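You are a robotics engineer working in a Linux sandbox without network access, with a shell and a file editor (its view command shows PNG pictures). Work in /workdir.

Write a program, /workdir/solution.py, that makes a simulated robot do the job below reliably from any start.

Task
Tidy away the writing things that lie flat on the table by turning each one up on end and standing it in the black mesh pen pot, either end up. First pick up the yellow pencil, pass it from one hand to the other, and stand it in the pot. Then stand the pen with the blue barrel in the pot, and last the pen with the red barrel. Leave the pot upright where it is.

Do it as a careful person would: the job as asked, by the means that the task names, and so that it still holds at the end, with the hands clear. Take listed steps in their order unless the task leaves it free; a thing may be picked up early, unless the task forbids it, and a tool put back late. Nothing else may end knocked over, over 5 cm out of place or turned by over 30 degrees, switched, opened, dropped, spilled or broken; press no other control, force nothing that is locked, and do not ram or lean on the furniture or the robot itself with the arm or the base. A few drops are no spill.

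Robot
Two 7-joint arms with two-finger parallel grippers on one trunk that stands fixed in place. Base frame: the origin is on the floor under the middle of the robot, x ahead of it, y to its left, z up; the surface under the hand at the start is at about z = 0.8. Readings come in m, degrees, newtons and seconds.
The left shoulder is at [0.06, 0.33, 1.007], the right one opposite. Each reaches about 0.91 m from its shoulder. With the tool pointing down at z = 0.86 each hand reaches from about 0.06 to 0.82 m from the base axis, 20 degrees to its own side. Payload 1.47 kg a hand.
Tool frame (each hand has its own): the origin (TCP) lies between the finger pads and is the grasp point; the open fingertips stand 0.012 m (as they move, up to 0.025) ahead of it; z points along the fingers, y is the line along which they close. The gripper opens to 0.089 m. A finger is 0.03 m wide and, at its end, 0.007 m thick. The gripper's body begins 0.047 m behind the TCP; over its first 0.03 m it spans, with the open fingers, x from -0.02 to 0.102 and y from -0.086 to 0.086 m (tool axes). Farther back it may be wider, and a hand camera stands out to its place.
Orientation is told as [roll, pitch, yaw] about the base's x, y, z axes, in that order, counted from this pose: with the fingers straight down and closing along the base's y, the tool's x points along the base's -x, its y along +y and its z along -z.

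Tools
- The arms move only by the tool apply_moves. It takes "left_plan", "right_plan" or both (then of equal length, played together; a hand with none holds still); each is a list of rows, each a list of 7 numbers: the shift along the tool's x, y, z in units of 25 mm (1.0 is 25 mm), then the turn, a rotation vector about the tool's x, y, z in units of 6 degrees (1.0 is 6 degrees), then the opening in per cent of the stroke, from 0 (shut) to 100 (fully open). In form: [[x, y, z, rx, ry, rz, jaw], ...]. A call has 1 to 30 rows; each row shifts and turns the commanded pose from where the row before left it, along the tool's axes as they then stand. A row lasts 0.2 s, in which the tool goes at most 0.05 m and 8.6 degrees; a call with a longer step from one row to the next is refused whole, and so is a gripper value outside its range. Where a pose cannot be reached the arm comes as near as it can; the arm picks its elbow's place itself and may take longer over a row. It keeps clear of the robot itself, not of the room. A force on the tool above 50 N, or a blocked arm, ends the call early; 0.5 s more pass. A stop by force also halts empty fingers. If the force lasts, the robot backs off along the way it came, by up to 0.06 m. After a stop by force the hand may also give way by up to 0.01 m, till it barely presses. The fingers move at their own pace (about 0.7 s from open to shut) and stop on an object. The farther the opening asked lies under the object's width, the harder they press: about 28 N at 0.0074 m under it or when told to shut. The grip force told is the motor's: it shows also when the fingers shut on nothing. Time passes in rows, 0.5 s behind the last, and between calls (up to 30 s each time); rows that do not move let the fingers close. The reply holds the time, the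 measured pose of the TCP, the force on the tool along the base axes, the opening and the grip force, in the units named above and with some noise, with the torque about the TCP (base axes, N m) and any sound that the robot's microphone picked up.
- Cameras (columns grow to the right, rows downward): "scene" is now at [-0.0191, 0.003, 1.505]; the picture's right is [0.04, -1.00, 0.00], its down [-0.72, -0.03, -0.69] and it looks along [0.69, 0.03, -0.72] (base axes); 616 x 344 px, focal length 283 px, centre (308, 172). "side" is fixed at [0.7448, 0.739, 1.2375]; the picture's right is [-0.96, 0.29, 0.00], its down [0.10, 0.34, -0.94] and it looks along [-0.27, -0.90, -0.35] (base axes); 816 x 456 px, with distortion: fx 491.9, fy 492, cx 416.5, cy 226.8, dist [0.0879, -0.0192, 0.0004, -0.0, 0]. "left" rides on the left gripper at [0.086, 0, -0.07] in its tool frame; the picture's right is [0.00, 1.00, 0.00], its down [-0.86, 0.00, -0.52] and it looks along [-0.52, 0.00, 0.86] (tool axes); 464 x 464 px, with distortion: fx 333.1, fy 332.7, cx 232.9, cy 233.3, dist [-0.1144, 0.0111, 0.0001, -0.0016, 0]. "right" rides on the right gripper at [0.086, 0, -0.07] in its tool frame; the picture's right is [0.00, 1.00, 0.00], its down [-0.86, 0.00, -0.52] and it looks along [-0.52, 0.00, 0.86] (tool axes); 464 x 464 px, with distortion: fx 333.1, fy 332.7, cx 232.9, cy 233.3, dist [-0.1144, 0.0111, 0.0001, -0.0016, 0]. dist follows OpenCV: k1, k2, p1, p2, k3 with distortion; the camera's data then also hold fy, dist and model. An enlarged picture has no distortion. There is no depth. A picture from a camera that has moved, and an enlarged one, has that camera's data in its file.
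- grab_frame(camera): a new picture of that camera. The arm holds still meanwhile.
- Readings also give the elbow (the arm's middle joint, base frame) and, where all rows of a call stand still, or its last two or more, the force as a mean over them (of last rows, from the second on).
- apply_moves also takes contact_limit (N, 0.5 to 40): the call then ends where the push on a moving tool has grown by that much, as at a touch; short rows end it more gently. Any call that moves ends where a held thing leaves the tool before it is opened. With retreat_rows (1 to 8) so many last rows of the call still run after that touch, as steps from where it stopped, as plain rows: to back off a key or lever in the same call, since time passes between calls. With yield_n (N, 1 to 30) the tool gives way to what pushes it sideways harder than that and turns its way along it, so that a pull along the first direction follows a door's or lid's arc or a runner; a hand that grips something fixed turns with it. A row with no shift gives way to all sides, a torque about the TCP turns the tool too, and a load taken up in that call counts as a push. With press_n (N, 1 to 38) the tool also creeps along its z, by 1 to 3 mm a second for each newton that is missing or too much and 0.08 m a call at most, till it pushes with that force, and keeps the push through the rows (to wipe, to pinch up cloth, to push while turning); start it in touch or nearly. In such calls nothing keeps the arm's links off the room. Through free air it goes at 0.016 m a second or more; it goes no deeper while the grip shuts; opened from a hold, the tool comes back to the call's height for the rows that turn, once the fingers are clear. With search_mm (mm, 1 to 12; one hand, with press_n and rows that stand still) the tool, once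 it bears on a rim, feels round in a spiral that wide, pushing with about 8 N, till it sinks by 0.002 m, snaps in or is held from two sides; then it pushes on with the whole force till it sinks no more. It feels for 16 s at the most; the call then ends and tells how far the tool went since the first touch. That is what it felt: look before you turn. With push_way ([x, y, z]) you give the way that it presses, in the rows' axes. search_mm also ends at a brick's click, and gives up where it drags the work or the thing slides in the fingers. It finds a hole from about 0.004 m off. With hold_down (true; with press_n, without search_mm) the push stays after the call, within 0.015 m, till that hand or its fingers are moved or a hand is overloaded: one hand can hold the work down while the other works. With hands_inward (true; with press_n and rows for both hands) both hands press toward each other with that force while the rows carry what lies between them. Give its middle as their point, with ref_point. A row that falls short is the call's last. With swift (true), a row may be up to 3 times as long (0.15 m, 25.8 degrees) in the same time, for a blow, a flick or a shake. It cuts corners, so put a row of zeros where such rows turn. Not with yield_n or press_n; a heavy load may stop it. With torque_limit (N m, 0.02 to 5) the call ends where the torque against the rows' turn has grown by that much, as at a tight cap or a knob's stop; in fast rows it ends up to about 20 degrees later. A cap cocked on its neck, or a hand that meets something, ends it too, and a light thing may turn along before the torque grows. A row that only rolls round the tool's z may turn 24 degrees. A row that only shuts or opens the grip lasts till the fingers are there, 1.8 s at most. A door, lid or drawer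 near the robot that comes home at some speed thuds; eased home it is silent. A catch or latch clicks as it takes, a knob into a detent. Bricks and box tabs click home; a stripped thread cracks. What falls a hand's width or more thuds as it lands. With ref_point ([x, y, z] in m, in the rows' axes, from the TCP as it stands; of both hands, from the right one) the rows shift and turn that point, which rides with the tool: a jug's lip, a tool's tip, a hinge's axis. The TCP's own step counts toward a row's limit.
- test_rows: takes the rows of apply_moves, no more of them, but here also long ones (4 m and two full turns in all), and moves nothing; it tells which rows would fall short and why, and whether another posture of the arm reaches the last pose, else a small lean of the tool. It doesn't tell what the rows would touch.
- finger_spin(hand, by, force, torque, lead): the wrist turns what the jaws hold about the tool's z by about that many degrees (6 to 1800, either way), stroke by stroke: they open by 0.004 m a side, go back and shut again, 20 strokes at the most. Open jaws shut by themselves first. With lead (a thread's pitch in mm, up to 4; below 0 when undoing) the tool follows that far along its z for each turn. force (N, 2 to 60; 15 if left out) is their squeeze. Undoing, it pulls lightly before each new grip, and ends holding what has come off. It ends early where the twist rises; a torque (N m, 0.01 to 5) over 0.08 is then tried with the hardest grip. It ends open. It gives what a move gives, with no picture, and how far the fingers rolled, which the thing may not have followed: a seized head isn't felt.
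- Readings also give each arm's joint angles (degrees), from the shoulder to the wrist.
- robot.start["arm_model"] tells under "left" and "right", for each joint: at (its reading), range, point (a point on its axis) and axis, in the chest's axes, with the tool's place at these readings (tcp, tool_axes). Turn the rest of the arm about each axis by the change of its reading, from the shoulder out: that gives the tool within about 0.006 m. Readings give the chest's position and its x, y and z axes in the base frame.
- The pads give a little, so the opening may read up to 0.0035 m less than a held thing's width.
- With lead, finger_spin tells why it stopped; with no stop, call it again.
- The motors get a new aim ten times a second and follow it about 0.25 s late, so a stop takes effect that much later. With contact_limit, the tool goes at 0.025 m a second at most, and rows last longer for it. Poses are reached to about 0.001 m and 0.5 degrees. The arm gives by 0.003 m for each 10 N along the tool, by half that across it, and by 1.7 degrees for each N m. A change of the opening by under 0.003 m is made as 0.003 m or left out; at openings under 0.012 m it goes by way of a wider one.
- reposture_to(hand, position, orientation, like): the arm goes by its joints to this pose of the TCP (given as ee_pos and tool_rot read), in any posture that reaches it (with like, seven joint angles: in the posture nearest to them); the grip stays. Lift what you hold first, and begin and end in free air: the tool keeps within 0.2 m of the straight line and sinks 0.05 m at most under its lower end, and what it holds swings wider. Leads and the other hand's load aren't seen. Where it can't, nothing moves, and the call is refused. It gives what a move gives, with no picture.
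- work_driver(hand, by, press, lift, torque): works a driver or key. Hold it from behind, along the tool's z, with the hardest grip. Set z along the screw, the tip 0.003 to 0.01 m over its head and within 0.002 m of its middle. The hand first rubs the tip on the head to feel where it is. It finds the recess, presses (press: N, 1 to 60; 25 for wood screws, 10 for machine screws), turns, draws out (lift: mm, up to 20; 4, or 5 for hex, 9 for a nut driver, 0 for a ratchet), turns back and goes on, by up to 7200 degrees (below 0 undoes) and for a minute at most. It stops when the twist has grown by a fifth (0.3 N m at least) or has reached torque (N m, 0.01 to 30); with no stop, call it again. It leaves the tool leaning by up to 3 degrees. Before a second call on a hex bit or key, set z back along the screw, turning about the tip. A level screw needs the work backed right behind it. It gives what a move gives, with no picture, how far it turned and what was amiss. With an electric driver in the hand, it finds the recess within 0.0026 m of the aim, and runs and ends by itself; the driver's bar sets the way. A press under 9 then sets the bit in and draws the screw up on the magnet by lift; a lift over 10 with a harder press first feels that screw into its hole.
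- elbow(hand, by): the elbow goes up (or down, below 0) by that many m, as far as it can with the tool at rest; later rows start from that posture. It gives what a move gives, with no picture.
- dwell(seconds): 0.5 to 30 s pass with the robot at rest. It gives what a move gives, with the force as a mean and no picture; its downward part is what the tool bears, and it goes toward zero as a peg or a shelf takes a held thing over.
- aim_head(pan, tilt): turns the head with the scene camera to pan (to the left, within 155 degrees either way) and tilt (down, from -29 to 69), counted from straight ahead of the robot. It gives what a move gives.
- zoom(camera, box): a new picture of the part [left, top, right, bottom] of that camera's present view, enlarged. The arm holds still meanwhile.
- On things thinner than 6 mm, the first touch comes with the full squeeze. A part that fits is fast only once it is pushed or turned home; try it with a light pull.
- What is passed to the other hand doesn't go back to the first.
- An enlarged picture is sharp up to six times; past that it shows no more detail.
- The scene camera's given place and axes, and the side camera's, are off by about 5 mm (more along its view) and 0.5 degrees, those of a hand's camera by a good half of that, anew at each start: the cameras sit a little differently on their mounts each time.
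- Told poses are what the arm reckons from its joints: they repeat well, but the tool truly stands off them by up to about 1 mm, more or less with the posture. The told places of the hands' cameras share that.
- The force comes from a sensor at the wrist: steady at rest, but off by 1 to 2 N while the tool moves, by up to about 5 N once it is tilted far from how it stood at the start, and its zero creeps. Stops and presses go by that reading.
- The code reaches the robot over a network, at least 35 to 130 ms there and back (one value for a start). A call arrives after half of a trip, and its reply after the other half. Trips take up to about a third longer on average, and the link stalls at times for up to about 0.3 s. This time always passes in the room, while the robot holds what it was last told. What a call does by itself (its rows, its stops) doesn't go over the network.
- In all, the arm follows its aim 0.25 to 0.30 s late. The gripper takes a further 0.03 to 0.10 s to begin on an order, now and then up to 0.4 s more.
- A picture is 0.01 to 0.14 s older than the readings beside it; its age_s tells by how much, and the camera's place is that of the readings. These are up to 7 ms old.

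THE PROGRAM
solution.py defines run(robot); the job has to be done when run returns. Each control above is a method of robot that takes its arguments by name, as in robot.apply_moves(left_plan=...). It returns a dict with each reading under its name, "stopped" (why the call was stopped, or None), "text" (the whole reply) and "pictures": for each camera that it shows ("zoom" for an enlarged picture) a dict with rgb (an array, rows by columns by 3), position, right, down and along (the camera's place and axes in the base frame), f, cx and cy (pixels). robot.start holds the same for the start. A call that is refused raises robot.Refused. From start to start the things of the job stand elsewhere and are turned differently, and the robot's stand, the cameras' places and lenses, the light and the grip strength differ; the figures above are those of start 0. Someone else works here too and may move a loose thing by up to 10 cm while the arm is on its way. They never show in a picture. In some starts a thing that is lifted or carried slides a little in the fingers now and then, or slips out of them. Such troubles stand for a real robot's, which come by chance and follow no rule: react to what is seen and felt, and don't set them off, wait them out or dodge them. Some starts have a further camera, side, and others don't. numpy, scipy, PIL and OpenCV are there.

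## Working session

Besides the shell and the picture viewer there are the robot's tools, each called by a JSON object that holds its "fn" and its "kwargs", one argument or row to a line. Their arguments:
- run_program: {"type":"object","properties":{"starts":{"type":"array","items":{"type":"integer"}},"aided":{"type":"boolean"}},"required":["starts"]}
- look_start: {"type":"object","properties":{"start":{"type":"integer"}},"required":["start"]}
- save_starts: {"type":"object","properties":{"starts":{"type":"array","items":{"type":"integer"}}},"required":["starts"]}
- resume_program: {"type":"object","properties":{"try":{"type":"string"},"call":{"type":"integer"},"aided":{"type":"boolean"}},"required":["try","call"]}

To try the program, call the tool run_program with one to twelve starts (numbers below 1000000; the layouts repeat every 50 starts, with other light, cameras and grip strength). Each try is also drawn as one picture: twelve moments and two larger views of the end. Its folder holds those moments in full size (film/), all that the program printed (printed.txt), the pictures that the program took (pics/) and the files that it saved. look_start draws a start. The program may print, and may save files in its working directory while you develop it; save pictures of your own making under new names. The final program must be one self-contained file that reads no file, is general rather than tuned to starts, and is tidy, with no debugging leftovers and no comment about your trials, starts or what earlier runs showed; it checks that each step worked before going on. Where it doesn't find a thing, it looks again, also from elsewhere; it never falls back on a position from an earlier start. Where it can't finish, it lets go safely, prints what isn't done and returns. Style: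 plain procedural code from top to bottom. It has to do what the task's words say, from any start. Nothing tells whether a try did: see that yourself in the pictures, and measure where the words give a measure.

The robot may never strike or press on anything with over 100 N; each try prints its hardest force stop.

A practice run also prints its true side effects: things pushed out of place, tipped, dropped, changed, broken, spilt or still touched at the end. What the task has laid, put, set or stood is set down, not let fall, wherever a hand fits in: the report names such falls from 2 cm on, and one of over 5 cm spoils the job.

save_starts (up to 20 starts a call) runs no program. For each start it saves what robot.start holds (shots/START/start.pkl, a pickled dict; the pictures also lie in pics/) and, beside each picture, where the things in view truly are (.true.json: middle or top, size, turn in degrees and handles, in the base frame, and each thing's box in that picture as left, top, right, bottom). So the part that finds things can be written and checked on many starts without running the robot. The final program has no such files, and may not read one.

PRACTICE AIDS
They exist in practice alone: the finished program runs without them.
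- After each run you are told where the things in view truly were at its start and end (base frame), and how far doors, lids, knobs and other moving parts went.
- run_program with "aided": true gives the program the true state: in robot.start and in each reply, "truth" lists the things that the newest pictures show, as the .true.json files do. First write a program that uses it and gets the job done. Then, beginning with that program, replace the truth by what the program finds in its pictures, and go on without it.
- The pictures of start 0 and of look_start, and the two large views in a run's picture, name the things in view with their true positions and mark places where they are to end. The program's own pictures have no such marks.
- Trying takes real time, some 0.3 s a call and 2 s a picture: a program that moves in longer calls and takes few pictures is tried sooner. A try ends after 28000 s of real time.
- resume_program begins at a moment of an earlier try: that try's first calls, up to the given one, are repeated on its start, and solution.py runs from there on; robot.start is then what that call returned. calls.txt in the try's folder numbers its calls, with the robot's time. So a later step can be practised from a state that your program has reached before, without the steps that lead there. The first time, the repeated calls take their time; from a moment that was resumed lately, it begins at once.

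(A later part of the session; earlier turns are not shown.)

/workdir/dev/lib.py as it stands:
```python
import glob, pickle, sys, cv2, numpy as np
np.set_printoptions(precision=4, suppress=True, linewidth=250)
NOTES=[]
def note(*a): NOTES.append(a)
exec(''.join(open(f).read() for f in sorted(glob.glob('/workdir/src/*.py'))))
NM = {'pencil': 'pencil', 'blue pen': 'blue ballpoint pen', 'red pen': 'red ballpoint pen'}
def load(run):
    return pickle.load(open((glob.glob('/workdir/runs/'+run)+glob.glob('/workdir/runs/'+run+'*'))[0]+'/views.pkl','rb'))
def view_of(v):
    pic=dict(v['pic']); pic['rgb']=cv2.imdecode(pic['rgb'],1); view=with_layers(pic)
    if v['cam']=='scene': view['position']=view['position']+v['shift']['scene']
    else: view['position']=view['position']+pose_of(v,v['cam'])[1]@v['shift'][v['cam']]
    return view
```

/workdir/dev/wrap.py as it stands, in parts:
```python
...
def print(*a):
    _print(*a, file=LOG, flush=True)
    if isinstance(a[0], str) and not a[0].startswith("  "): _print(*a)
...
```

{"fn": "run_program", "kwargs": {
  "starts": [108,101,110,58,112,113,114,115,116,117,118,119],
  "aided": true
}}

```text
start 108: the program ran to its end; ended at 288 s after 137 calls; force stops 0; side effects: none; picture: runs/020_start108/film.png
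truly, at the start (base frame, m): pencil middle [0.671, 0.302, 0.804], turned 175.0 degrees; pen pot middle [0.722, -0.031, 0.849], turned 56.0 degrees; blue ballpoint pen middle [0.83, -0.17, 0.805], turned 92.0 degrees; red ballpoint pen middle [0.622, -0.093, 0.805], turned -108.0 degrees
truly, at the end (base frame, m): pencil middle [0.737, -0.028, 0.875], turned 176.0 degrees; pen pot middle [0.722, -0.031, 0.849], turned 56.0 degrees; blue ballpoint pen middle [0.718, -0.032, 0.858], turned -57.0 degrees; red ballpoint pen middle [0.696, -0.044, 0.878], turned -142.0 degrees; visit form middle [0.545, -0.442, 0.8], its own corners [[0.409, -0.329, 0.8], [0.402, -0.545, 0.801], [0.681, -0.555, 0.8], [0.688, -0.339, 0.8]], 100% lying open; lab request pad middle [0.611, 0.615, 0.805], turned -84.0 degrees; lined note sheet middle [0.54, -0.702, 0.8], its own corners [[0.395, -0.602, 0.801], [0.406, -0.817, 0.8], [0.685, -0.803, 0.8], [0.674, -0.587, 0.8]], 100% lying open
truly, parts that move: red pen button slides from 0 (shut) to 5 (open) mm: -0 at the start, -0 to -0 on the way, -0 at the end; teal clipboard lid turns from 0 (shut) to 110 (open) degrees: 91.1 at the start, 91.1 to 91.1 on the way, 91.1 at the end; teal clipboard latch turns from 0 (shut) to 30 (open) degrees: -0 at the start, -0 to -0 on the way, -0 at the end; teal clipboard clip turns from 0 (shut) to 50 (open) degrees: -0 at the start, -0 to -0 on the way, -0 at the end; black pen button slides from 0 (shut) to 5 (open) mm: -0 at the start, -0 to -0 on the way, -0 at the end; left top drawer slides from 0 (shut) to 420 (open) mm: 0 at the start, 0 to 0 on the way, 0 at the end; teal clipboard pen flap turns from 0 (shut) to 91 (open) degrees: -0 at the start, -0 to -0 on the way, -0 at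 the end; blue pen button slides from 0 (shut) to 5 (open) mm: -0 at the start, -0 to -0 on the way, -0 at the end
The pencil slipped out of the left hand.
All three stand in the pot.

start 101: the program ran to its end; ended at 298 s after 144 calls; force stops 0; side effects: none; picture: runs/020_start101/film.png
truly, at the start (base frame, m): pencil middle [0.53, 0.383, 0.804], turned 2.0 degrees; pen pot middle [0.689, 0.146, 0.849], turned 106.0 degrees; blue ballpoint pen middle [0.646, -0.025, 0.805], turned 28.0 degrees; red ballpoint pen middle [0.568, -0.13, 0.805], turned -130.0 degrees; teal clipboard latch middle [0.776, 0.002, 1.063], turned to -0.0 degrees (shut 0.0, open 30.0)
truly, at the end (base frame, m): pencil middle [0.686, 0.161, 0.876], turned 105.0 degrees; pen pot middle [0.689, 0.146, 0.849], turned 106.0 degrees; blue ballpoint pen middle [0.687, 0.136, 0.858], turned 152.0 degrees; red ballpoint pen middle [0.694, 0.173, 0.876], turned 137.0 degrees; visit form middle [0.445, -0.392, 0.8], its own corners [[0.309, -0.279, 0.8], [0.302, -0.495, 0.801], [0.581, -0.505, 0.8], [0.588, -0.289, 0.8]], 100% lying open; teal clipboard clip middle [0.76, 0.147, 0.941], turned to -0.0 degrees (shut 0.0, open 50.0); charging dock middle [0.695, -0.6, 0.823], turned -90.0 degrees; lab request pad middle [0.556, 0.665, 0.805], turned -84.0 degrees; blue pen button middle [0.722, 0.118, 0.915], slid to -0.0 (shut 0.0, open 0.005); lined note sheet middle [0.44, -0.652, 0.8], its own corners [[0.295, -0.552, 0.801], [0.306, -0.767, 0.8], [0.585, -0.753, 0.8], [0.574, -0.537, 0.8]], 100% lying open
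truly, parts that move: teal clipboard latch turns from 0 (shut) to 30 (open) degrees: -0 at the start, -0 to -0 on the way, -0 at the end; teal clipboard clip turns from 0 (shut) to 50 (open) degrees: -0 at the start, -0 to -0 on the way, -0 at the end; blue pen button slides from 0 (shut) to 5 (open) mm: -0 at the start, -0 to -0 on the way, -0 at the end; teal clipboard lid turns from 0 (shut) to 110 (open) degrees: 91.1 at the start, 91.1 to 91.1 on the way, 91.1 at the end; teal clipboard pen flap turns from 0 (shut) to 91 (open) degrees: -0 at the start, -0 to -0 on the way, -0 at the end; red pen button slides from 0 (shut) to 5 (open) mm: -0 at the start, -0 to -0 on the way, -0 at the end; black pen button slides from 0 (shut) to 5 (open) mm: -0 at the start, -0 to -0 on the way, -0 at the end; left top drawer slides from 0 (shut) to 420 (open) mm: 0 at the start, 0 to 0 on the way, 0 at the end
The pencil slipped out of the left hand.
All three stand in the pot.

start 110: the program ran to its end; ended at 817 s after 502 calls; force stops 0; side effects: none; picture: runs/020_start110/film.png
truly, at the start (base frame, m): pencil middle [0.553, 0.259, 0.804], turned 58.0 degrees; pen pot middle [0.7, 0.035, 0.849], turned 109.0 degrees; blue ballpoint pen middle [0.632, -0.102, 0.805], turned -120.0 degrees; red ballpoint pen middle [0.483, -0.153, 0.805], turned 131.0 degrees; red pen button middle [0.53, -0.204, 0.805], slid to -0.0 (shut 0.0, open 0.005); teal clipboard latch middle [0.776, -0.048, 1.063], turned to -0.0 degrees (shut 0.0, open 30.0); teal clipboard clip middle [0.76, 0.097, 0.941], turned to -0.0 degrees (shut 0.0, open 50.0)
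truly, at the end (base frame, m): pencil middle [0.717, 0.059, 0.887], turned 53.0 degrees; pen pot middle [0.7, 0.035, 0.849], turned 109.0 degrees; blue ballpoint pen middle [0.686, 0.046, 0.871], turned 130.0 degrees; red ballpoint pen middle [0.512, -0.142, 0.805], turned 97.0 degrees; visit form middle [0.445, -0.442, 0.8], its own corners [[0.309, -0.329, 0.8], [0.302, -0.545, 0.801], [0.581, -0.555, 0.8], [0.588, -0.339, 0.8]], 100% lying open; lab request pad middle [0.504, 0.615, 0.805], turned -84.0 degrees; charging dock middle [0.695, -0.65, 0.823], turned -90.0 degrees; rubber stamp middle [0.709, 0.685, 0.839], turned -82.0 degrees; red pen button middle [0.521, -0.211, 0.805], slid to -0.0 (shut 0.0, open 0.005); teal clipboard clip middle [0.76, 0.097, 0.941], turned to -0.0 degrees (shut 0.0, open 50.0)
truly, parts that move: red pen button slides from 0 (shut) to 5 (open) mm: -0 at the start, -0 to -0 on the way, -0 at the end; teal clipboard latch turns from 0 (shut) to 30 (open) degrees: -0 at the start, -0 to -0 on the way, -0 at the end; teal clipboard clip turns from 0 (shut) to 50 (open) degrees: -0 at the start, -0 to -0 on the way, -0 at the end; teal clipboard lid turns from 0 (shut) to 110 (open) degrees: 91.1 at the start, 91.1 to 91.1 on the way, 91.1 at the end; blue pen button slides from 0 (shut) to 5 (open) mm: -0 at the start, -0 to -0 on the way, -0 at the end; teal clipboard pen flap turns from 0 (shut) to 91 (open) degrees: -0 at the start, -0 to -0 on the way, -0 at the end; black pen button slides from 0 (shut) to 5 (open) mm: -0 at the start, -0 to -0 on the way, -0 at the end; left top drawer slides from 0 (shut) to 420 (open) mm: 0 at the start, 0 to 0 on the way, 0 at the end
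Cannot go on: the red pen would not go into the pot.
Not in the pot: red pen

start 58: the program ran to its end; ended at 274 s after 125 calls; force stops 0; side effects: none; picture: runs/020_start58/film.png
truly, at the start (base frame, m): pencil middle [0.671, 0.302, 0.804], turned 175.0 degrees; pen pot middle [0.722, -0.031, 0.849], turned 56.0 degrees; blue ballpoint pen middle [0.83, -0.17, 0.805], turned 92.0 degrees; red ballpoint pen middle [0.622, -0.093, 0.805], turned -108.0 degrees
truly, at the end (base frame, m): pencil middle [0.735, -0.04, 0.875], turned 151.0 degrees; pen pot middle [0.722, -0.031, 0.849], turned 56.0 degrees; blue ballpoint pen middle [0.738, -0.01, 0.868], turned -131.0 degrees; red ballpoint pen middle [0.725, -0.059, 0.878], turned -71.0 degrees; visit form middle [0.545, -0.442, 0.8], its own corners [[0.409, -0.329, 0.8], [0.402, -0.545, 0.801], [0.681, -0.555, 0.8], [0.688, -0.339, 0.8]], 100% lying open; lab request pad middle [0.611, 0.615, 0.805], turned -84.0 degrees; lined note sheet middle [0.54, -0.702, 0.8], its own corners [[0.395, -0.602, 0.801], [0.406, -0.817, 0.8], [0.685, -0.803, 0.8], [0.674, -0.587, 0.8]], 100% lying open
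truly, parts that move: teal clipboard lid turns from 0 (shut) to 110 (open) degrees: 91.1 at the start, 91.1 to 91.1 on the way, 91.1 at the end; teal clipboard latch turns from 0 (shut) to 30 (open) degrees: -0 at the start, -0 to -0 on the way, -0 at the end; red pen button slides from 0 (shut) to 5 (open) mm: -0 at the start, -0 to -0 on the way, -0 at the end; teal clipboard clip turns from 0 (shut) to 50 (open) degrees: -0 at the start, -0 to -0 on the way, -0 at the end; black pen button slides from 0 (shut) to 5 (open) mm: -0 at the start, -0 to -0 on the way, -0 at the end; teal clipboard pen flap turns from 0 (shut) to 91 (open) degrees: -0 at the start, -0 to -0 on the way, -0 at the end; blue pen button slides from 0 (shut) to 5 (open) mm: -0 at the start, -0 to -0 on the way, -0 at the end; left top drawer slides from 0 (shut) to 420 (open) mm: 0 at the start, 0 to 0 on the way, 0 at the end
The pencil slipped out of the right hand.
All three stand in the pot.

start 112: the program ran to its end; ended at 289 s after 141 calls; force stops 0; side effects: none; picture: runs/020_start112/film.png
truly, at the start (base frame, m): pencil middle [0.742, 0.214, 0.804], turned 124.0 degrees; pen pot middle [0.612, 0.04, 0.849], turned -45.0 degrees; blue ballpoint pen middle [0.528, -0.106, 0.805], turned 149.0 degrees; red ballpoint pen middle [0.517, 0.023, 0.805], turned 73.0 degrees; red pen button middle [0.497, -0.044, 0.805], slid to -0.0 (shut 0.0, open 0.005); lab request pad middle [0.504, 0.665, 0.805], turned -84.0 degrees; screen cloth middle [0.442, 0.84, 0.801], its own corners [[0.362, 0.915, 0.801], [0.369, 0.77, 0.801], [0.514, 0.77, 0.801], [0.507, 0.914, 0.801]], 100% lying open; visit form middle [0.495, -0.392, 0.8], its own corners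 [[0.359, -0.279, 0.8], [0.352, -0.495, 0.801], [0.631, -0.505, 0.8], [0.638, -0.289, 0.8]], 100% lying open
truly, at the end (base frame, m): pencil middle [0.627, 0.038, 0.875], turned 178.0 degrees; pen pot middle [0.612, 0.04, 0.849], turned -45.0 degrees; blue ballpoint pen middle [0.624, 0.014, 0.869], turned 119.0 degrees; red ballpoint pen middle [0.615, 0.067, 0.869], turned -88.0 degrees; visit form middle [0.495, -0.392, 0.8], its own corners [[0.359, -0.279, 0.8], [0.352, -0.495, 0.801], [0.631, -0.505, 0.8], [0.638, -0.289, 0.8]], 100% lying open; charging dock middle [0.745, -0.6, 0.823], turned -90.0 degrees; lab request pad middle [0.504, 0.665, 0.805], turned -84.0 degrees; lined note sheet middle [0.49, -0.652, 0.8], its own corners [[0.345, -0.552, 0.801], [0.356, -0.767, 0.8], [0.635, -0.753, 0.8], [0.624, -0.537, 0.8]], 100% lying open; red pen button middle [0.613, 0.075, 0.937], slid to -0.0 (shut 0.0, open 0.005); teal clipboard clip middle [0.81, 0.147, 0.941], turned to -0.0 degrees (shut 0.0, open 50.0)
truly, parts that move: red pen button slides from 0 (shut) to 5 (open) mm: -0 at the start, -0 to -0 on the way, -0 at the end; teal clipboard clip turns from 0 (shut) to 50 (open) degrees: -0 at the start, -0 to -0 on the way, -0 at the end; teal clipboard latch turns from 0 (shut) to 30 (open) degrees: -0 at the start, -0 to -0 on the way, -0 at the end; teal clipboard lid turns from 0 (shut) to 110 (open) degrees: 91.1 at the start, 91.1 to 91.1 on the way, 91.1 at the end; blue pen button slides from 0 (shut) to 5 (open) mm: -0 at the start, -0 to -0 on the way, -0 at the end; black pen button slides from 0 (shut) to 5 (open) mm: -0 at the start, -0 to -0 on the way, -0 at the end; teal clipboard pen flap turns from 0 (shut) to 91 (open) degrees: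 -0 at the start, -0 to -0 on the way, -0 at the end
The pencil slipped out of the left hand.
All three stand in the pot.

start 113: the program ran to its end; ended at 289 s after 126 calls; force stops 0; side effects: none; picture: runs/020_start113/film.png
truly, at the start (base frame, m): pencil middle [0.6, 0.386, 0.804], turned -60.0 degrees; pen pot middle [0.795, 0.088, 0.849], turned -33.0 degrees; blue ballpoint pen middle [0.627, -0.134, 0.805], turned -176.0 degrees; red ballpoint pen middle [0.603, 0.045, 0.805], turned 124.0 degrees
truly, at the end (base frame, m): pencil middle [0.808, 0.06, 0.888], turned -69.0 degrees; pen pot middle [0.795, 0.088, 0.849], turned -33.0 degrees; blue ballpoint pen middle [0.821, 0.102, 0.878], turned 37.0 degrees; red ballpoint pen middle [0.766, 0.088, 0.869], turned 9.0 degrees; visit form middle [0.545, -0.392, 0.8], its own corners [[0.409, -0.279, 0.8], [0.402, -0.495, 0.801], [0.681, -0.505, 0.8], [0.688, -0.289, 0.8]], 100% lying open; lab request pad middle [0.657, 0.665, 0.805], turned -84.0 degrees; lined note sheet middle [0.54, -0.652, 0.8], its own corners [[0.395, -0.552, 0.801], [0.406, -0.767, 0.8], [0.685, -0.753, 0.8], [0.674, -0.537, 0.8]], 100% lying open; charging dock middle [0.795, -0.6, 0.823], turned -90.0 degrees
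truly, parts that move: teal clipboard latch turns from 0 (shut) to 30 (open) degrees: -0 at the start, -0 to -0 on the way, -0 at the end; teal clipboard lid turns from 0 (shut) to 110 (open) degrees: 91.1 at the start, 91.1 to 91.1 on the way, 91.1 at the end; teal clipboard clip turns from 0 (shut) to 50 (open) degrees: -0 at the start, -0 to -0 on the way, -0 at the end; teal clipboard pen flap turns from 0 (shut) to 91 (open) degrees: -0 at the start, -0 to -0 on the way, -0 at the end; red pen button slides from 0 (shut) to 5 (open) mm: -0 at the start, -0 to -0 on the way, -0 at the end; black pen button slides from 0 (shut) to 5 (open) mm: -0 at the start, -0 to -0 on the way, -0 at the end; left top drawer slides from 0 (shut) to 420 (open) mm: 0 at the start, 0 to 0 on the way, 0 at the end; left middle drawer slides from 0 (shut) to 420 (open) mm: 0 at the start, 0 to 0 on the way, 0 at the end
All three stand in the pot.

start 114: the program ran to its end; ended at 302 s after 143 calls; force stops 0; side effects: none; picture: runs/020_start114/film.png
truly, at the start (base frame, m): pencil middle [0.487, 0.451, 0.804], turned -22.0 degrees; pen pot middle [0.556, 0.039, 0.849], turned 153.0 degrees; blue ballpoint pen middle [0.581, -0.052, 0.805], turned 170.0 degrees; red ballpoint pen middle [0.447, -0.024, 0.805], turned 114.0 degrees; red pen button middle [0.476, -0.087, 0.805], slid to -0.0 (shut 0.0, open 0.005); teal clipboard latch middle [0.776, 0.002, 1.063], turned to -0.0 degrees (shut 0.0, open 30.0)
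truly, at the end (base frame, m): pencil middle [0.586, 0.041, 0.888], turned 7.0 degrees; pen pot middle [0.556, 0.039, 0.849], turned 154.0 degrees; blue ballpoint pen middle [0.573, 0.016, 0.878], turned -51.0 degrees; red ballpoint pen middle [0.532, 0.024, 0.869], turned 20.0 degrees; visit form middle [0.445, -0.392, 0.8], its own corners [[0.309, -0.279, 0.8], [0.302, -0.495, 0.801], [0.581, -0.505, 0.8], [0.588, -0.289, 0.8]], 100% lying open; charging dock middle [0.695, -0.6, 0.823], turned -90.0 degrees; teal clipboard clip middle [0.76, 0.147, 0.941], turned to -0.0 degrees (shut 0.0, open 50.0); lab request pad middle [0.552, 0.665, 0.805], turned -84.0 degrees; lined note sheet middle [0.44, -0.652, 0.8], its own corners [[0.295, -0.552, 0.801], [0.306, -0.767, 0.8], [0.585, -0.753, 0.8], [0.574, -0.537, 0.8]], 100% lying open
truly, parts that move: red pen button slides from 0 (shut) to 5 (open) mm: -0 at the start, -0 to -0 on the way, -0 at the end; teal clipboard latch turns from 0 (shut) to 30 (open) degrees: -0 at the start, -0 to -0 on the way, -0 at the end; teal clipboard clip turns from 0 (shut) to 50 (open) degrees: -0 at the start, -0 to -0 on the way, -0 at the end; teal clipboard lid turns from 0 (shut) to 110 (open) degrees: 91.1 at the start, 91.1 to 91.1 on the way, 91.1 at the end; blue pen button slides from 0 (shut) to 5 (open) mm: -0 at the start, -0 to -0 on the way, -0 at the end; teal clipboard pen flap turns from 0 (shut) to 91 (open) degrees: -0 at the start, -0 to -0 on the way, -0 at the end; black pen button slides from 0 (shut) to 5 (open) mm: -0 at the start, -0 to -0 on the way, -0 at the end; left top drawer slides from 0 (shut) to 420 (open) mm: 0 at the start, 0 to 0 on the way, 0 at the end
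All three stand in the pot.

start 115: the program ran to its end; ended at 279 s after 131 calls; force stops 0; side effects: none; picture: runs/020_start115/film.png
truly, at the start (base frame, m): pencil middle [0.719, 0.264, 0.804], turned -87.0 degrees; pen pot middle [0.774, 0.061, 0.849], turned 117.0 degrees; blue ballpoint pen middle [0.804, -0.171, 0.805], turned -150.0 degrees; red ballpoint pen middle [0.606, -0.105, 0.805], turned -44.0 degrees; red pen button middle [0.555, -0.058, 0.805], slid to -0.0 (shut 0.0, open 0.005)
truly, at the end (base frame, m): pencil middle [0.786, 0.033, 0.888], turned -66.0 degrees; pen pot middle [0.774, 0.061, 0.849], turned 117.0 degrees; blue ballpoint pen middle [0.791, 0.074, 0.878], turned 41.0 degrees; red ballpoint pen middle [0.753, 0.076, 0.868], turned -8.0 degrees; visit form middle [0.545, -0.492, 0.8], its own corners [[0.409, -0.379, 0.8], [0.402, -0.595, 0.801], [0.681, -0.605, 0.8], [0.688, -0.389, 0.8]], 100% lying open; lab request pad middle [0.657, 0.565, 0.805], turned -84.0 degrees
truly, parts that move: red pen button slides from 0 (shut) to 5 (open) mm: -0 at the start, -0 to -0 on the way, -0 at the end; teal clipboard latch turns from 0 (shut) to 30 (open) degrees: -0 at the start, -0 to -0 on the way, -0 at the end; teal clipboard clip turns from 0 (shut) to 50 (open) degrees: -0 at the start, -0 to -0 on the way, -0 at the end; teal clipboard lid turns from 0 (shut) to 110 (open) degrees: 91.1 at the start, 91.1 to 91.1 on the way, 91.1 at the end; black pen button slides from 0 (shut) to 5 (open) mm: -0 at the start, -0 to -0 on the way, -0 at the end; blue pen button slides from 0 (shut) to 5 (open) mm: -0 at the start, -0 to -0 on the way, -0 at the end; left top drawer slides from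 0 (shut) to 420 (open) mm: 0 at the start, 0 to 0 on the way, 0 at the end; ink pad lid turns from 0 (shut) to 115 (open) degrees: -0 at the start, -0 to -0 on the way, -0 at the end
The pencil slipped out of the left hand.
All three stand in the pot.

start 116: the program ran to its end; ended at 307 s after 158 calls; force stops 0; side effects: none; picture: runs/020_start116/film.png
truly, at the start (base frame, m): pencil middle [0.642, 0.156, 0.804], turned -153.0 degrees; pen pot middle [0.66, 0.05, 0.849], turned 11.0 degrees; blue ballpoint pen middle [0.561, -0.198, 0.805], turned 97.0 degrees; red ballpoint pen middle [0.374, -0.086, 0.805], turned 66.0 degrees; red pen button middle [0.346, -0.15, 0.805], slid to -0.0 (shut 0.0, open 0.005); teal clipboard latch middle [0.776, -0.098, 1.063], turned to -0.0 degrees (shut 0.0, open 30.0)
truly, at the end (base frame, m): pencil middle [0.676, 0.055, 0.875], turned -177.0 degrees; pen pot middle [0.66, 0.05, 0.849], turned 11.0 degrees; blue ballpoint pen middle [0.671, 0.024, 0.869], turned 108.0 degrees; red ballpoint pen middle [0.675, 0.076, 0.878], turned 58.0 degrees; lab request pad middle [0.519, 0.565, 0.805], turned -84.0 degrees; visit form middle [0.445, -0.492, 0.8], its own corners [[0.309, -0.379, 0.8], [0.302, -0.595, 0.801], [0.581, -0.605, 0.8], [0.588, -0.389, 0.8]], 100% lying open; teal clipboard latch middle [0.776, -0.098, 1.063], turned to -0.0 degrees (shut 0.0, open 30.0); rubber stamp middle [0.724, 0.635, 0.839], turned -82.0 degrees
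truly, parts that move: red pen button slides from 0 (shut) to 5 (open) mm: -0 at the start, -0 to -0 on the way, -0 at the end; teal clipboard latch turns from 0 (shut) to 30 (open) degrees: -0 at the start, -0 to -0 on the way, -0 at the end; teal clipboard clip turns from 0 (shut) to 50 (open) degrees: -0 at the start, -0 to -0 on the way, -0 at the end; teal clipboard lid turns from 0 (shut) to 110 (open) degrees: 91.1 at the start, 91.1 to 91.1 on the way, 91.1 at the end; blue pen button slides from 0 (shut) to 5 (open) mm: -0 at the start, -0 to -0 on the way, -0 at the end; teal clipboard pen flap turns from 0 (shut) to 91 (open) degrees: -0 at the start, -0 to -0 on the way, -0 at the end
The pencil slipped out of the left hand.
The pencil slipped out of the left hand.
The pencil slipped out of the left hand.
All three stand in the pot.

start 117: the program ran to its end; ended at 362 s after 171 calls; force stops 0; side effects: none; picture: runs/020_start117/film.png
truly, at the start (base frame, m): pencil middle [0.571, 0.361, 0.804], turned -37.0 degrees; pen pot middle [0.734, 0.09, 0.849], turned 40.0 degrees; blue ballpoint pen middle [0.672, -0.034, 0.805], turned -164.0 degrees; red ballpoint pen middle [0.498, -0.042, 0.805], turned 130.0 degrees; red pen button middle [0.544, -0.094, 0.805], slid to -0.0 (shut 0.0, open 0.005)
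truly, at the end (base frame, m): pencil middle [0.749, 0.093, 0.875], turned -178.0 degrees; pen pot middle [0.734, 0.09, 0.849], turned 40.0 degrees; blue ballpoint pen middle [0.751, 0.066, 0.878], turned -53.0 degrees; red ballpoint pen middle [0.734, 0.118, 0.869], turned -108.0 degrees; visit form middle [0.495, -0.392, 0.8], its own corners [[0.359, -0.279, 0.8], [0.352, -0.495, 0.801], [0.631, -0.505, 0.8], [0.638, -0.289, 0.8]], 100% lying open; lab request pad middle [0.604, 0.665, 0.805], turned -84.0 degrees; red pen button middle [0.736, 0.123, 0.938], slid to -0.0 (shut 0.0, open 0.005); charging dock middle [0.745, -0.6, 0.823], turned -90.0 degrees; teal clipboard clip middle [0.81, 0.147, 0.941], turned to -0.0 degrees (shut 0.0, open 50.0); lined note sheet middle [0.49, -0.652, 0.8], its own corners [[0.345, -0.552, 0.801], [0.356, -0.767, 0.8], [0.635, -0.753, 0.8], [0.624, -0.537, 0.8]], 100% lying open
truly, parts that move: red pen button slides from 0 (shut) to 5 (open) mm: -0 at the start, -0 to -0 on the way, -0 at the end; teal clipboard clip turns from 0 (shut) to 50 (open) degrees: -0 at the start, -0 to -0 on the way, -0 at the end; teal clipboard latch turns from 0 (shut) to 30 (open) degrees: -0 at the start, -0 to -0 on the way, -0 at the end; teal clipboard lid turns from 0 (shut) to 110 (open) degrees: 91.1 at the start, 91.1 to 91.1 on the way, 91.1 at the end; blue pen button slides from 0 (shut) to 5 (open) mm: -0 at the start, -0 to -0 on the way, -0 at the end; teal clipboard pen flap turns from 0 (shut) to 91 (open) degrees: -0 at the start, -0 to -0 on the way, -0 at the end; black pen button slides from 0 (shut) to 5 (open) mm: -0 at the start, -0 to -0 on the way, -0 at the end; left top drawer slides from 0 (shut) to 420 (open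) mm: 0 at the start, 0 to 0 on the way, 0 at the end
The pencil slipped out of the left hand.
The pencil slipped out of the right hand.
All three stand in the pot.

start 118: the program ran to its end; ended at 248 s after 118 calls; force stops 0; side effects: none; picture: runs/020_start118/film.png
truly, at the start (base frame, m): pencil middle [0.807, 0.253, 0.804], turned 6.0 degrees; pen pot middle [0.601, -0.005, 0.849], turned 113.0 degrees; blue ballpoint pen middle [0.621, -0.179, 0.805], turned 144.0 degrees; red ballpoint pen middle [0.458, -0.071, 0.805], turned -162.0 degrees; lab request pad middle [0.522, 0.615, 0.805], turned -84.0 degrees
truly, at the end (base frame, m): pencil middle [0.617, -0.004, 0.876], turned -1.0 degrees; pen pot middle [0.601, -0.005, 0.849], turned 113.0 degrees; blue ballpoint pen middle [0.627, -0.015, 0.877], turned 37.0 degrees; red ballpoint pen middle [0.618, 0.02, 0.878], turned 49.0 degrees; visit form middle [0.495, -0.442, 0.8], its own corners [[0.359, -0.329, 0.8], [0.352, -0.545, 0.801], [0.631, -0.555, 0.8], [0.638, -0.339, 0.8]], 100% lying open; lab request pad middle [0.522, 0.615, 0.805], turned -84.0 degrees; charging dock middle [0.745, -0.65, 0.823], turned -90.0 degrees; rubber stamp middle [0.727, 0.685, 0.839], turned -82.0 degrees
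truly, parts that move: teal clipboard latch turns from 0 (shut) to 30 (open) degrees: -0 at the start, -0 to -0 on the way, -0 at the end; blue pen button slides from 0 (shut) to 5 (open) mm: -0 at the start, -0 to -0 on the way, -0 at the end; teal clipboard lid turns from 0 (shut) to 110 (open) degrees: 91.1 at the start, 91.1 to 91.1 on the way, 91.1 at the end; red pen button slides from 0 (shut) to 5 (open) mm: -0 at the start, -0 to -0 on the way, -0 at the end; teal clipboard clip turns from 0 (shut) to 50 (open) degrees: -0 at the start, -0 to -0 on the way, -0 at the end; black pen button slides from 0 (shut) to 5 (open) mm: -0 at the start, -0 to -0 on the way, -0 at the end; teal clipboard pen flap turns from 0 (shut) to 91 (open) degrees: -0 at the start, -0 to -0 on the way, -0 at the end
All three stand in the pot.

start 119: the program ran to its end; ended at 286 s after 131 calls; force stops 0; side effects: none; picture: runs/020_start119/film.png
truly, at the start (base frame, m): pencil middle [0.679, 0.241, 0.804], turned 125.0 degrees; pen pot middle [0.76, 0.063, 0.849], turned -122.0 degrees; blue ballpoint pen middle [0.729, -0.072, 0.805], turned 130.0 degrees; red ballpoint pen middle [0.529, 0.041, 0.805], turned 137.0 degrees; red pen button middle [0.581, -0.005, 0.805], slid to -0.0 (shut 0.0, open 0.005)
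truly, at the end (base frame, m): pencil middle [0.775, 0.037, 0.888], turned 124.0 degrees; pen pot middle [0.76, 0.063, 0.849], turned -122.0 degrees; blue ballpoint pen middle [0.748, 0.053, 0.871], turned -127.0 degrees; red ballpoint pen middle [0.734, 0.074, 0.868], turned -16.0 degrees; visit form middle [0.495, -0.392, 0.8], its own corners [[0.359, -0.279, 0.8], [0.352, -0.495, 0.801], [0.631, -0.505, 0.8], [0.638, -0.289, 0.8]], 100% lying open; charging dock middle [0.745, -0.6, 0.823], turned -90.0 degrees; lab request pad middle [0.563, 0.665, 0.805], turned -84.0 degrees; teal clipboard clip middle [0.81, 0.147, 0.941], turned to -0.0 degrees (shut 0.0, open 50.0); lined note sheet middle [0.49, -0.652, 0.8], its own corners [[0.345, -0.552, 0.801], [0.356, -0.767, 0.8], [0.635, -0.753, 0.8], [0.624, -0.537, 0.8]], 100% lying open
truly, parts that move: red pen button slides from 0 (shut) to 5 (open) mm: -0 at the start, -0 to -0 on the way, -0 at the end; teal clipboard clip turns from 0 (shut) to 50 (open) degrees: -0 at the start, -0 to -0 on the way, -0 at the end; teal clipboard latch turns from 0 (shut) to 30 (open) degrees: -0 at the start, -0 to -0 on the way, -0 at the end; teal clipboard lid turns from 0 (shut) to 110 (open) degrees: 91.1 at the start, 91.1 to 91.1 on the way, 91.1 at the end; blue pen button slides from 0 (shut) to 5 (open) mm: -0 at the start, -0 to -0 on the way, -0 at the end; black pen button slides from 0 (shut) to 5 (open) mm: -0 at the start, -0 to -0 on the way, -0 at the end; teal clipboard pen flap turns from 0 (shut) to 91 (open) degrees: -0 at the start, -0 to -0 on the way, -0 at the end
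All three stand in the pot.
```

```bash
cd /workdir && grep -n "red pen" runs/020_start110/log.txt | grep -v lying | head -24 | cut -c1-220; python3 dev/brief.py 020 | cut -c1-220 | head -60
```

```text
206:  # pick red pen right grip 2.094 (-1 45 0 0 0.018) 
212:  # pick red pen right grip 1.228 (-1 45 0 0 0.018) 
221:  # held red pen full 0.811 ends [0.0005 -0.036] swing -0.75 slide -0.0005 skew 0.01 misfit 0.0156 cost 0.016 
235:  # pick red pen right grip 2.094 (-1 45 0 0 0.018) 
241:  # pick red pen right grip 1.31 (-1 45 0 0 0.018) 
250:  # held red pen full 0.8546 ends [0 -0.0415] swing 0 slide 0 skew -0.005 misfit 0.0186 cost 0.0186 
264:  # pick red pen right grip 2.094 (-1 45 0 0 0.018) 
270:  # pick red pen right grip 1.363 (-1 45 0 0 0.018) 
280:  # pick red pen right grip 1.11 (-1 45 0 0 0.018) 
289:  # held red pen full 0.7972 ends [0.0015 -0.0395] swing -1.5 slide -0.0005 skew 0.005 misfit 0.0173 cost 0.0181 
297:  # pick red pen right grip 1.161 (-1 45 0 0 0.018) 
303:  # pick red pen right grip 1.11 (-1 45 0 0 0.018) 
312:  # held red pen full 0.8677 ends [0 -0.0415] swing 0 slide 0 skew 0 misfit 0.0186 cost 0.0186 
320:  # pick red pen right grip 1.266 (-1 45 0 0 0.018) 
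326:  # pick red pen right grip 1.192 (-1 45 0 0 0.018) 
335:  # held red pen full 0.8488 ends [0.0005 -0.041] swing -0.75 slide -0.0005 skew -0.005 misfit 0.0181 cost 0.0185 
340:  # pick red pen right grip 1.137 (-1 45 0 0 0.018) 
346:  # pick red pen right grip 1.127 (-1 45 0 0 0.018) 
355:  # held red pen full 0.6981 ends [0.001 -0.04] swing -0.75 slide 0 skew 0.01 misfit 0.0178 cost 0.0181 
360:  # pick red pen right grip 1.167 (-1 45 0 0 0.018) 
366:  # pick red pen right grip 1.222 (-1 45 0 0 0.018) 
375:  # held red pen full 0.8857 ends [0.0025 -0.039] swing -2.25 slide -0.0005 skew -0.005 misfit 0.0171 cost 0.0181 
380:  # pick red pen right grip 0.8326 (1 45 0 0 0.018) 
386:  # pick red pen right grip 1.182 (-1 45 0 0 0.018) 
020_start101 REPO P:shiftL7 P:shiftL6 STOP28:pick_up:the held thing |slipP left hand. P:shiftL6 P:shiftL6 LAY P:gripL1 P:gripL0 pass1 st2 st1 rel7 B:gripL6 B:gripL4 st5 SLID(-4.5,-2) st3 rel6 R:gripL1 R:gripL2 st6 st6 re
020_start108 P:gripL5 P:gripL4 STOP28:pick_up:the held thing |slipP left hand. P:gripL4 P:gripL4 pass2 REPO st2 st1 rel8 B:rakeR9 B:rakeR11 B:rakeR10 MOVED:bluebal B:gripR1 B:gripR0 st5 st4 rel8 R:gripR1 R:gripR0 st7 st6
020_start110 P:gripL1 P:gripL0 MOVED:pencil[0. P:gripL1 P:gripL0 pass1 st2 st1 rel9 B:gripR2 B:gripR1 st6 st5 rel18 R:gripR2 R:gripR1 R:gripR2 R:gripR1 R:gripR2 R:gripR1 MISS(0.0017,0.2101,102) REPO R:gripR1 R:gripR1 R:g
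020_start112 P:gripL1 P:gripL0 STOP26:pick_up:the held thing |slipP left hand. P:gripL1 P:gripL0 pass1 st1 st0 rel5 B:gripR2 B:gripR1 st6 st5 rel7 R:gripL1 R:gripL0 st5 st5 rel6 |OK
020_start113 P:gripL2 P:gripL1 pass1 st3 st3 rel8 B:gripL2 B:gripL1 st5 st4 rel17 R:gripR1 R:gripR0 HOLDERR5 st6 st5 rel12 |OK
020_start114 P:gripL1 P:gripL0 pass1 st1 st0 rel8 B:shiftR8 B:shiftR6 LAY B:gripR2 B:gripR1 st6 st4 rel17 R:gripR1 R:gripR0 st6 HOLDERR4 st5 rel11 |OK
020_start115 P:gripL1 P:gripL0 STOP28:pick_up:the held thing |slipP left hand. P:gripL0 P:gripL0 pass2 st2 st1 rel8 B:gripR5 B:gripR4 B:gripR4 SLID(-16.5,0) st6 SLID(-17.5,0) st5 rel15 R:gripR1 R:gripR0 st6 st5 rel11 |OK
020_start116 P:gripL2 P:gripL1 pass1 STOP29:pass_over:the held thing |slipP left hand. P:gripL1 P:gripL1 pass1 STOP43:pass_over:the held thing |slipP left hand. P:gripL1 P:gripL0 MOVED:pencil[0. STOP54:pick_up:the held t
020_start117 P:gripL1 P:gripL0 STOP35:pick_up:the held thing |slipP left hand. P:gripL0 P:gripL0 pass1 st2 STOP61:bring_over_pot:the held thing |slipP right hand. P:rakeR9 P:rakeR9 P:rakeR8 MOVED:pencil[0. P:gripR4 P:gri
020_start118 P:gripL2 MOVED:pencil[0. P:gripL1 P:gripL1 pass2 st1 st0 rel9 B:gripR2 B:gripR1 st5 st4 rel16 R:gripL1 R:gripL0 st6 st5 rel16 |OK
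020_start119 P:gripL1 P:gripL0 pass1 SLID(-0.25,9) HOLDERR7 SLID(-0.75,-10) st4 SLID(-0.5,-10) st3 rel8 B:gripL6 B:gripL5 st7 st5 rel16 R:gripR1 R:gripR0 st7 st6 rel12 |OK
020_start58 P:gripL5 P:gripL4 pass2 st2 st1 STOP47:stand_in_pot:the held thing |slipP right hand. B:rakeR13 B:rakeR9 B:rakeR8 MOVED:bluebal B:gripR1 B:gripR1 st5 st4 rel8 R:gripR1 R:gripR0 st7 st6 rel22 |OK
```

```bash
cd /workdir && sed -n 205,222p runs/020_start110/log.txt | cut -c1-200; cat dev/layer.py; V=$(sed -n 220p runs/020_start110/log.txt | awk '{print $5}'); python3 dev/layer.py "red pen" 020_start110:$V
```

```text
  # lying red pen [0.4812 -0.1569 2.314] 0.4623 err [-1.8 -3.9 1.6]
  # pick red pen right grip 2.094 (-1 45 0 0 0.018) 
  # travel right [0.4487 -0.1215 0.8883] [65.85 5.489 -18.88 131.9 -51.83 60.28 128.4] (0.6349 (0.8 1 0.0607 0)) 
109 238.1 r 20 pick_up>travel>route [0.4489, -0.1215, 0.8894] w 0.0295 F [0.0, -0.4, 0.3] q [128, 38, -86, 136, -11, 42, 99]   
  # arrive 0.0011 0.0707 66.72 
110 zoom right view 41 put_away>pick_up
  # lying red pen [0.4853 -0.1525 2.244] 0.6013 err [2.3 0.5 -2.4]
  # pick red pen right grip 1.228 (-1 45 0 0 0.018) 
111 239.7 r 3 pick_up [0.4552, -0.115, 0.8674] w 0.0295 F [-0.1, -0.3, 0.5] q [120, 40, -78, 132, -8, 44, 101]   
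112 241.7 r 7 pick_up>feel_down [0.4544, -0.115, 0.8415] w 0.0295 F [-0.2, -0.3, 0.5] q [117, 42, -74, 132, -6, 41, 103]   
113 243.6 r 7 pick_up>feel_down [0.4565, -0.1154, 0.8323] w 0.0295 F [0.0, -0.5, 0.3] q [116, 43, -72, 132, -6, 40, 103]   
114 245.4 r 12 pick_up>feel_down [0.4551, -0.1151, 0.8281] w 0.0295 F [0.4, -0.4, 0.3] q [115, 44, -71, 132, -6, 39, 103]  stopped in row 6 (right hand): TOUCH 
  # touch [-0.0002 -0.0002 -0.0002] 
115 246.3 r 2 pick_up>shift [0.4551, -0.1151, 0.8281] w 0.0295 F [0.3, -0.4, 0.4] q [115, 44, -71, 132, -6, 39, 103]   
116 247.7 r 3 pick_up>set_fingers [0.4551, -0.1151, 0.8283] w 0.0104 F [0.5, -0.2, 0.9] q [115, 44, -71, 132, -6, 39, 103]   
117 zoom right view 42 put_away>pick_up
  # held red pen full 0.811 ends [0.0005 -0.036] swing -0.75 slide -0.0005 skew 0.01 misfit 0.0156 cost 0.016 
118 249.2 r 3 pick_up>set_fingers [0.4552, -0.115, 0.8283] w 0.0299 F [0.3, -0.4, 0.4] q [115, 44, -71, 132, -6, 39, 103]   
import sys; sys.path.insert(0,'dev')
from lib import *
ims=[]
for a in sys.argv[2:]:
    run,*ids=a.split(':'); V=load(run)
    for i in map(int,ids):
        w=view_of(V[i]); l=np.repeat((np.clip(w[sys.argv[1]]/1.5,0,1)*255).astype('u1')[...,None],3,2)
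        im=np.vstack([w['rgb'],l]); k=600/im.shape[0]; ims.append(cv2.resize(im,None,fx=k,fy=k,interpolation=cv2.INTER_AREA))
cv2.imwrite('dev/g.png',np.hstack(ims)[...,::-1])
```

View /workdir/dev/g.png

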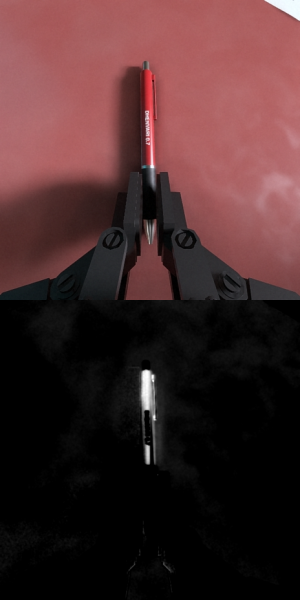

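```bash
cd /workdir && cat > /tmp/z.py <<'E'
import sys; sys.path.insert(0,'dev')
from lib import *
V=load('020_start110'); ims=[]
for i in (42,41):
    w=view_of(V[i]); l=np.repeat((np.clip(w['red pen']/1.0,0,1)*255).astype('u1')[...,None],3,2); print(w['rgb'].shape)
    H=w['rgb'].shape[0]; k=H/300
    if i==42: sl=np.s_[int(50*k):int(200*k),int(125*k):int(175*k)]
    else: sl=np.s_[int(20*k):int(170*k),int(125*k):int(175*k)]
    ims+=[cv2.resize(a[sl],(250,750),interpolation=cv2.INTER_NEAREST) for a in (w['rgb'],l)]
cv2.imwrite('dev/g.png',np.hstack(ims)[...,::-1])
w=view_of(V[42]); k=w['rgb'].shape[0]/300
for r in (85,105,120,135,155): print(w['rgb'][int(r*k),int(138*k):int(162*k):2].tolist())
E
python3 /tmp/z.py; cat dev/t_held.py
```

```text
(464, 464, 3)
(464, 464, 3)
[[58, 27, 26], [55, 24, 23], [90, 44, 45], [82, 21, 23], [88, 19, 21], [119, 28, 30], [170, 39, 46], [203, 47, 54], [224, 56, 63], [234, 66, 75], [231, 71, 80], [200, 87, 91], [102, 29, 31], [209, 116, 121], [145, 69, 71], [148, 75, 77], [153, 77, 78], [161, 82, 84], [165, 86, 87]]
[[57, 27, 26], [55, 25, 24], [78, 39, 40], [77, 22, 27], [80, 21, 26], [99, 25, 29], [158, 42, 48], [196, 49, 57], [216, 57, 64], [232, 73, 81], [236, 79, 89], [224, 76, 83], [129, 41, 44], [116, 28, 32], [194, 93, 96], [147, 72, 72], [150, 75, 74], [162, 84, 85], [167, 85, 87]]
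[[53, 27, 25], [49, 25, 23], [66, 35, 37], [71, 26, 30], [77, 28, 33], [67, 24, 29], [251, 222, 229], [246, 196, 203], [199, 121, 127], [198, 83, 91], [247, 124, 136], [224, 85, 94], [186, 64, 70], [105, 18, 21], [127, 46, 48], [145, 73, 74], [149, 74, 75], [160, 79, 83], [164, 83, 83]]
[[54, 28, 26], [50, 24, 25], [55, 33, 37], [67, 34, 39], [71, 29, 33], [77, 31, 36], [113, 70, 77], [131, 95, 105], [225, 184, 194], [187, 93, 102], [249, 151, 162], [241, 125, 135], [220, 88, 96], [147, 59, 63], [147, 69, 72], [150, 71, 72], [159, 75, 78], [167, 81, 81], [168, 85, 85]]
[[54, 30, 28], [47, 26, 24], [41, 21, 22], [67, 46, 50], [68, 30, 36], [71, 30, 35], [98, 31, 37], [145, 37, 44], [182, 47, 54], [206, 70, 79], [233, 155, 167], [255, 223, 233], [213, 87, 97], [190, 76, 81], [152, 74, 77], [153, 76, 77], [156, 75, 79], [164, 83, 85], [165, 83, 85]]
import sys; sys.path.insert(0,'dev')
from lib import *
import time
# side-view checks only
for d in [d for p in sys.argv[1:] for d in sorted(glob.glob('runs/'+p+'*'))]:
  run=d[5:]
  V=load(run)
  for i,v in enumerate(V[:-1]):
    h=v['cam']; s=V[i+1]
    if h not in v['held'] or s['call']!=v['call']+1 or s['cam']==h or v['who'][-2] not in ('bring_over_pot','pass_over'): continue
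    view=view_of(v); tcp,tool=pose_of(v,h); name,m,w=v['held'][h]
    t=v['truth'][NM[name]]; tm=(t['centre']-tcp)@tool
    out=[]
    side=[view_of(s)]+([view_of(V[i+2])] if i+2<len(V) and V[i+2]['cam']=='scene' and V[i+2]['call']==v['call']+2 else [])
    for sv in ((),side):
        r=find_held(view,v.get('as gripped') or v['held'][h],tcp,tool,sv); n=NOTES[-1]
        out.append((None if r is None else [float(x) for x in ((r[1]-tm)*1000).round(1)],float(n[7]),round(float(n[9])*1000,1), None if r is None else round(float(abs(np.degrees(np.arcsin((tool@r[2])[2])))))))
    print(run[4:],i,name[:4],s['cam'][0],'own',out[0][0] and out[0][0][2],'side',*out[1],'T',t.get('tilt'))
```

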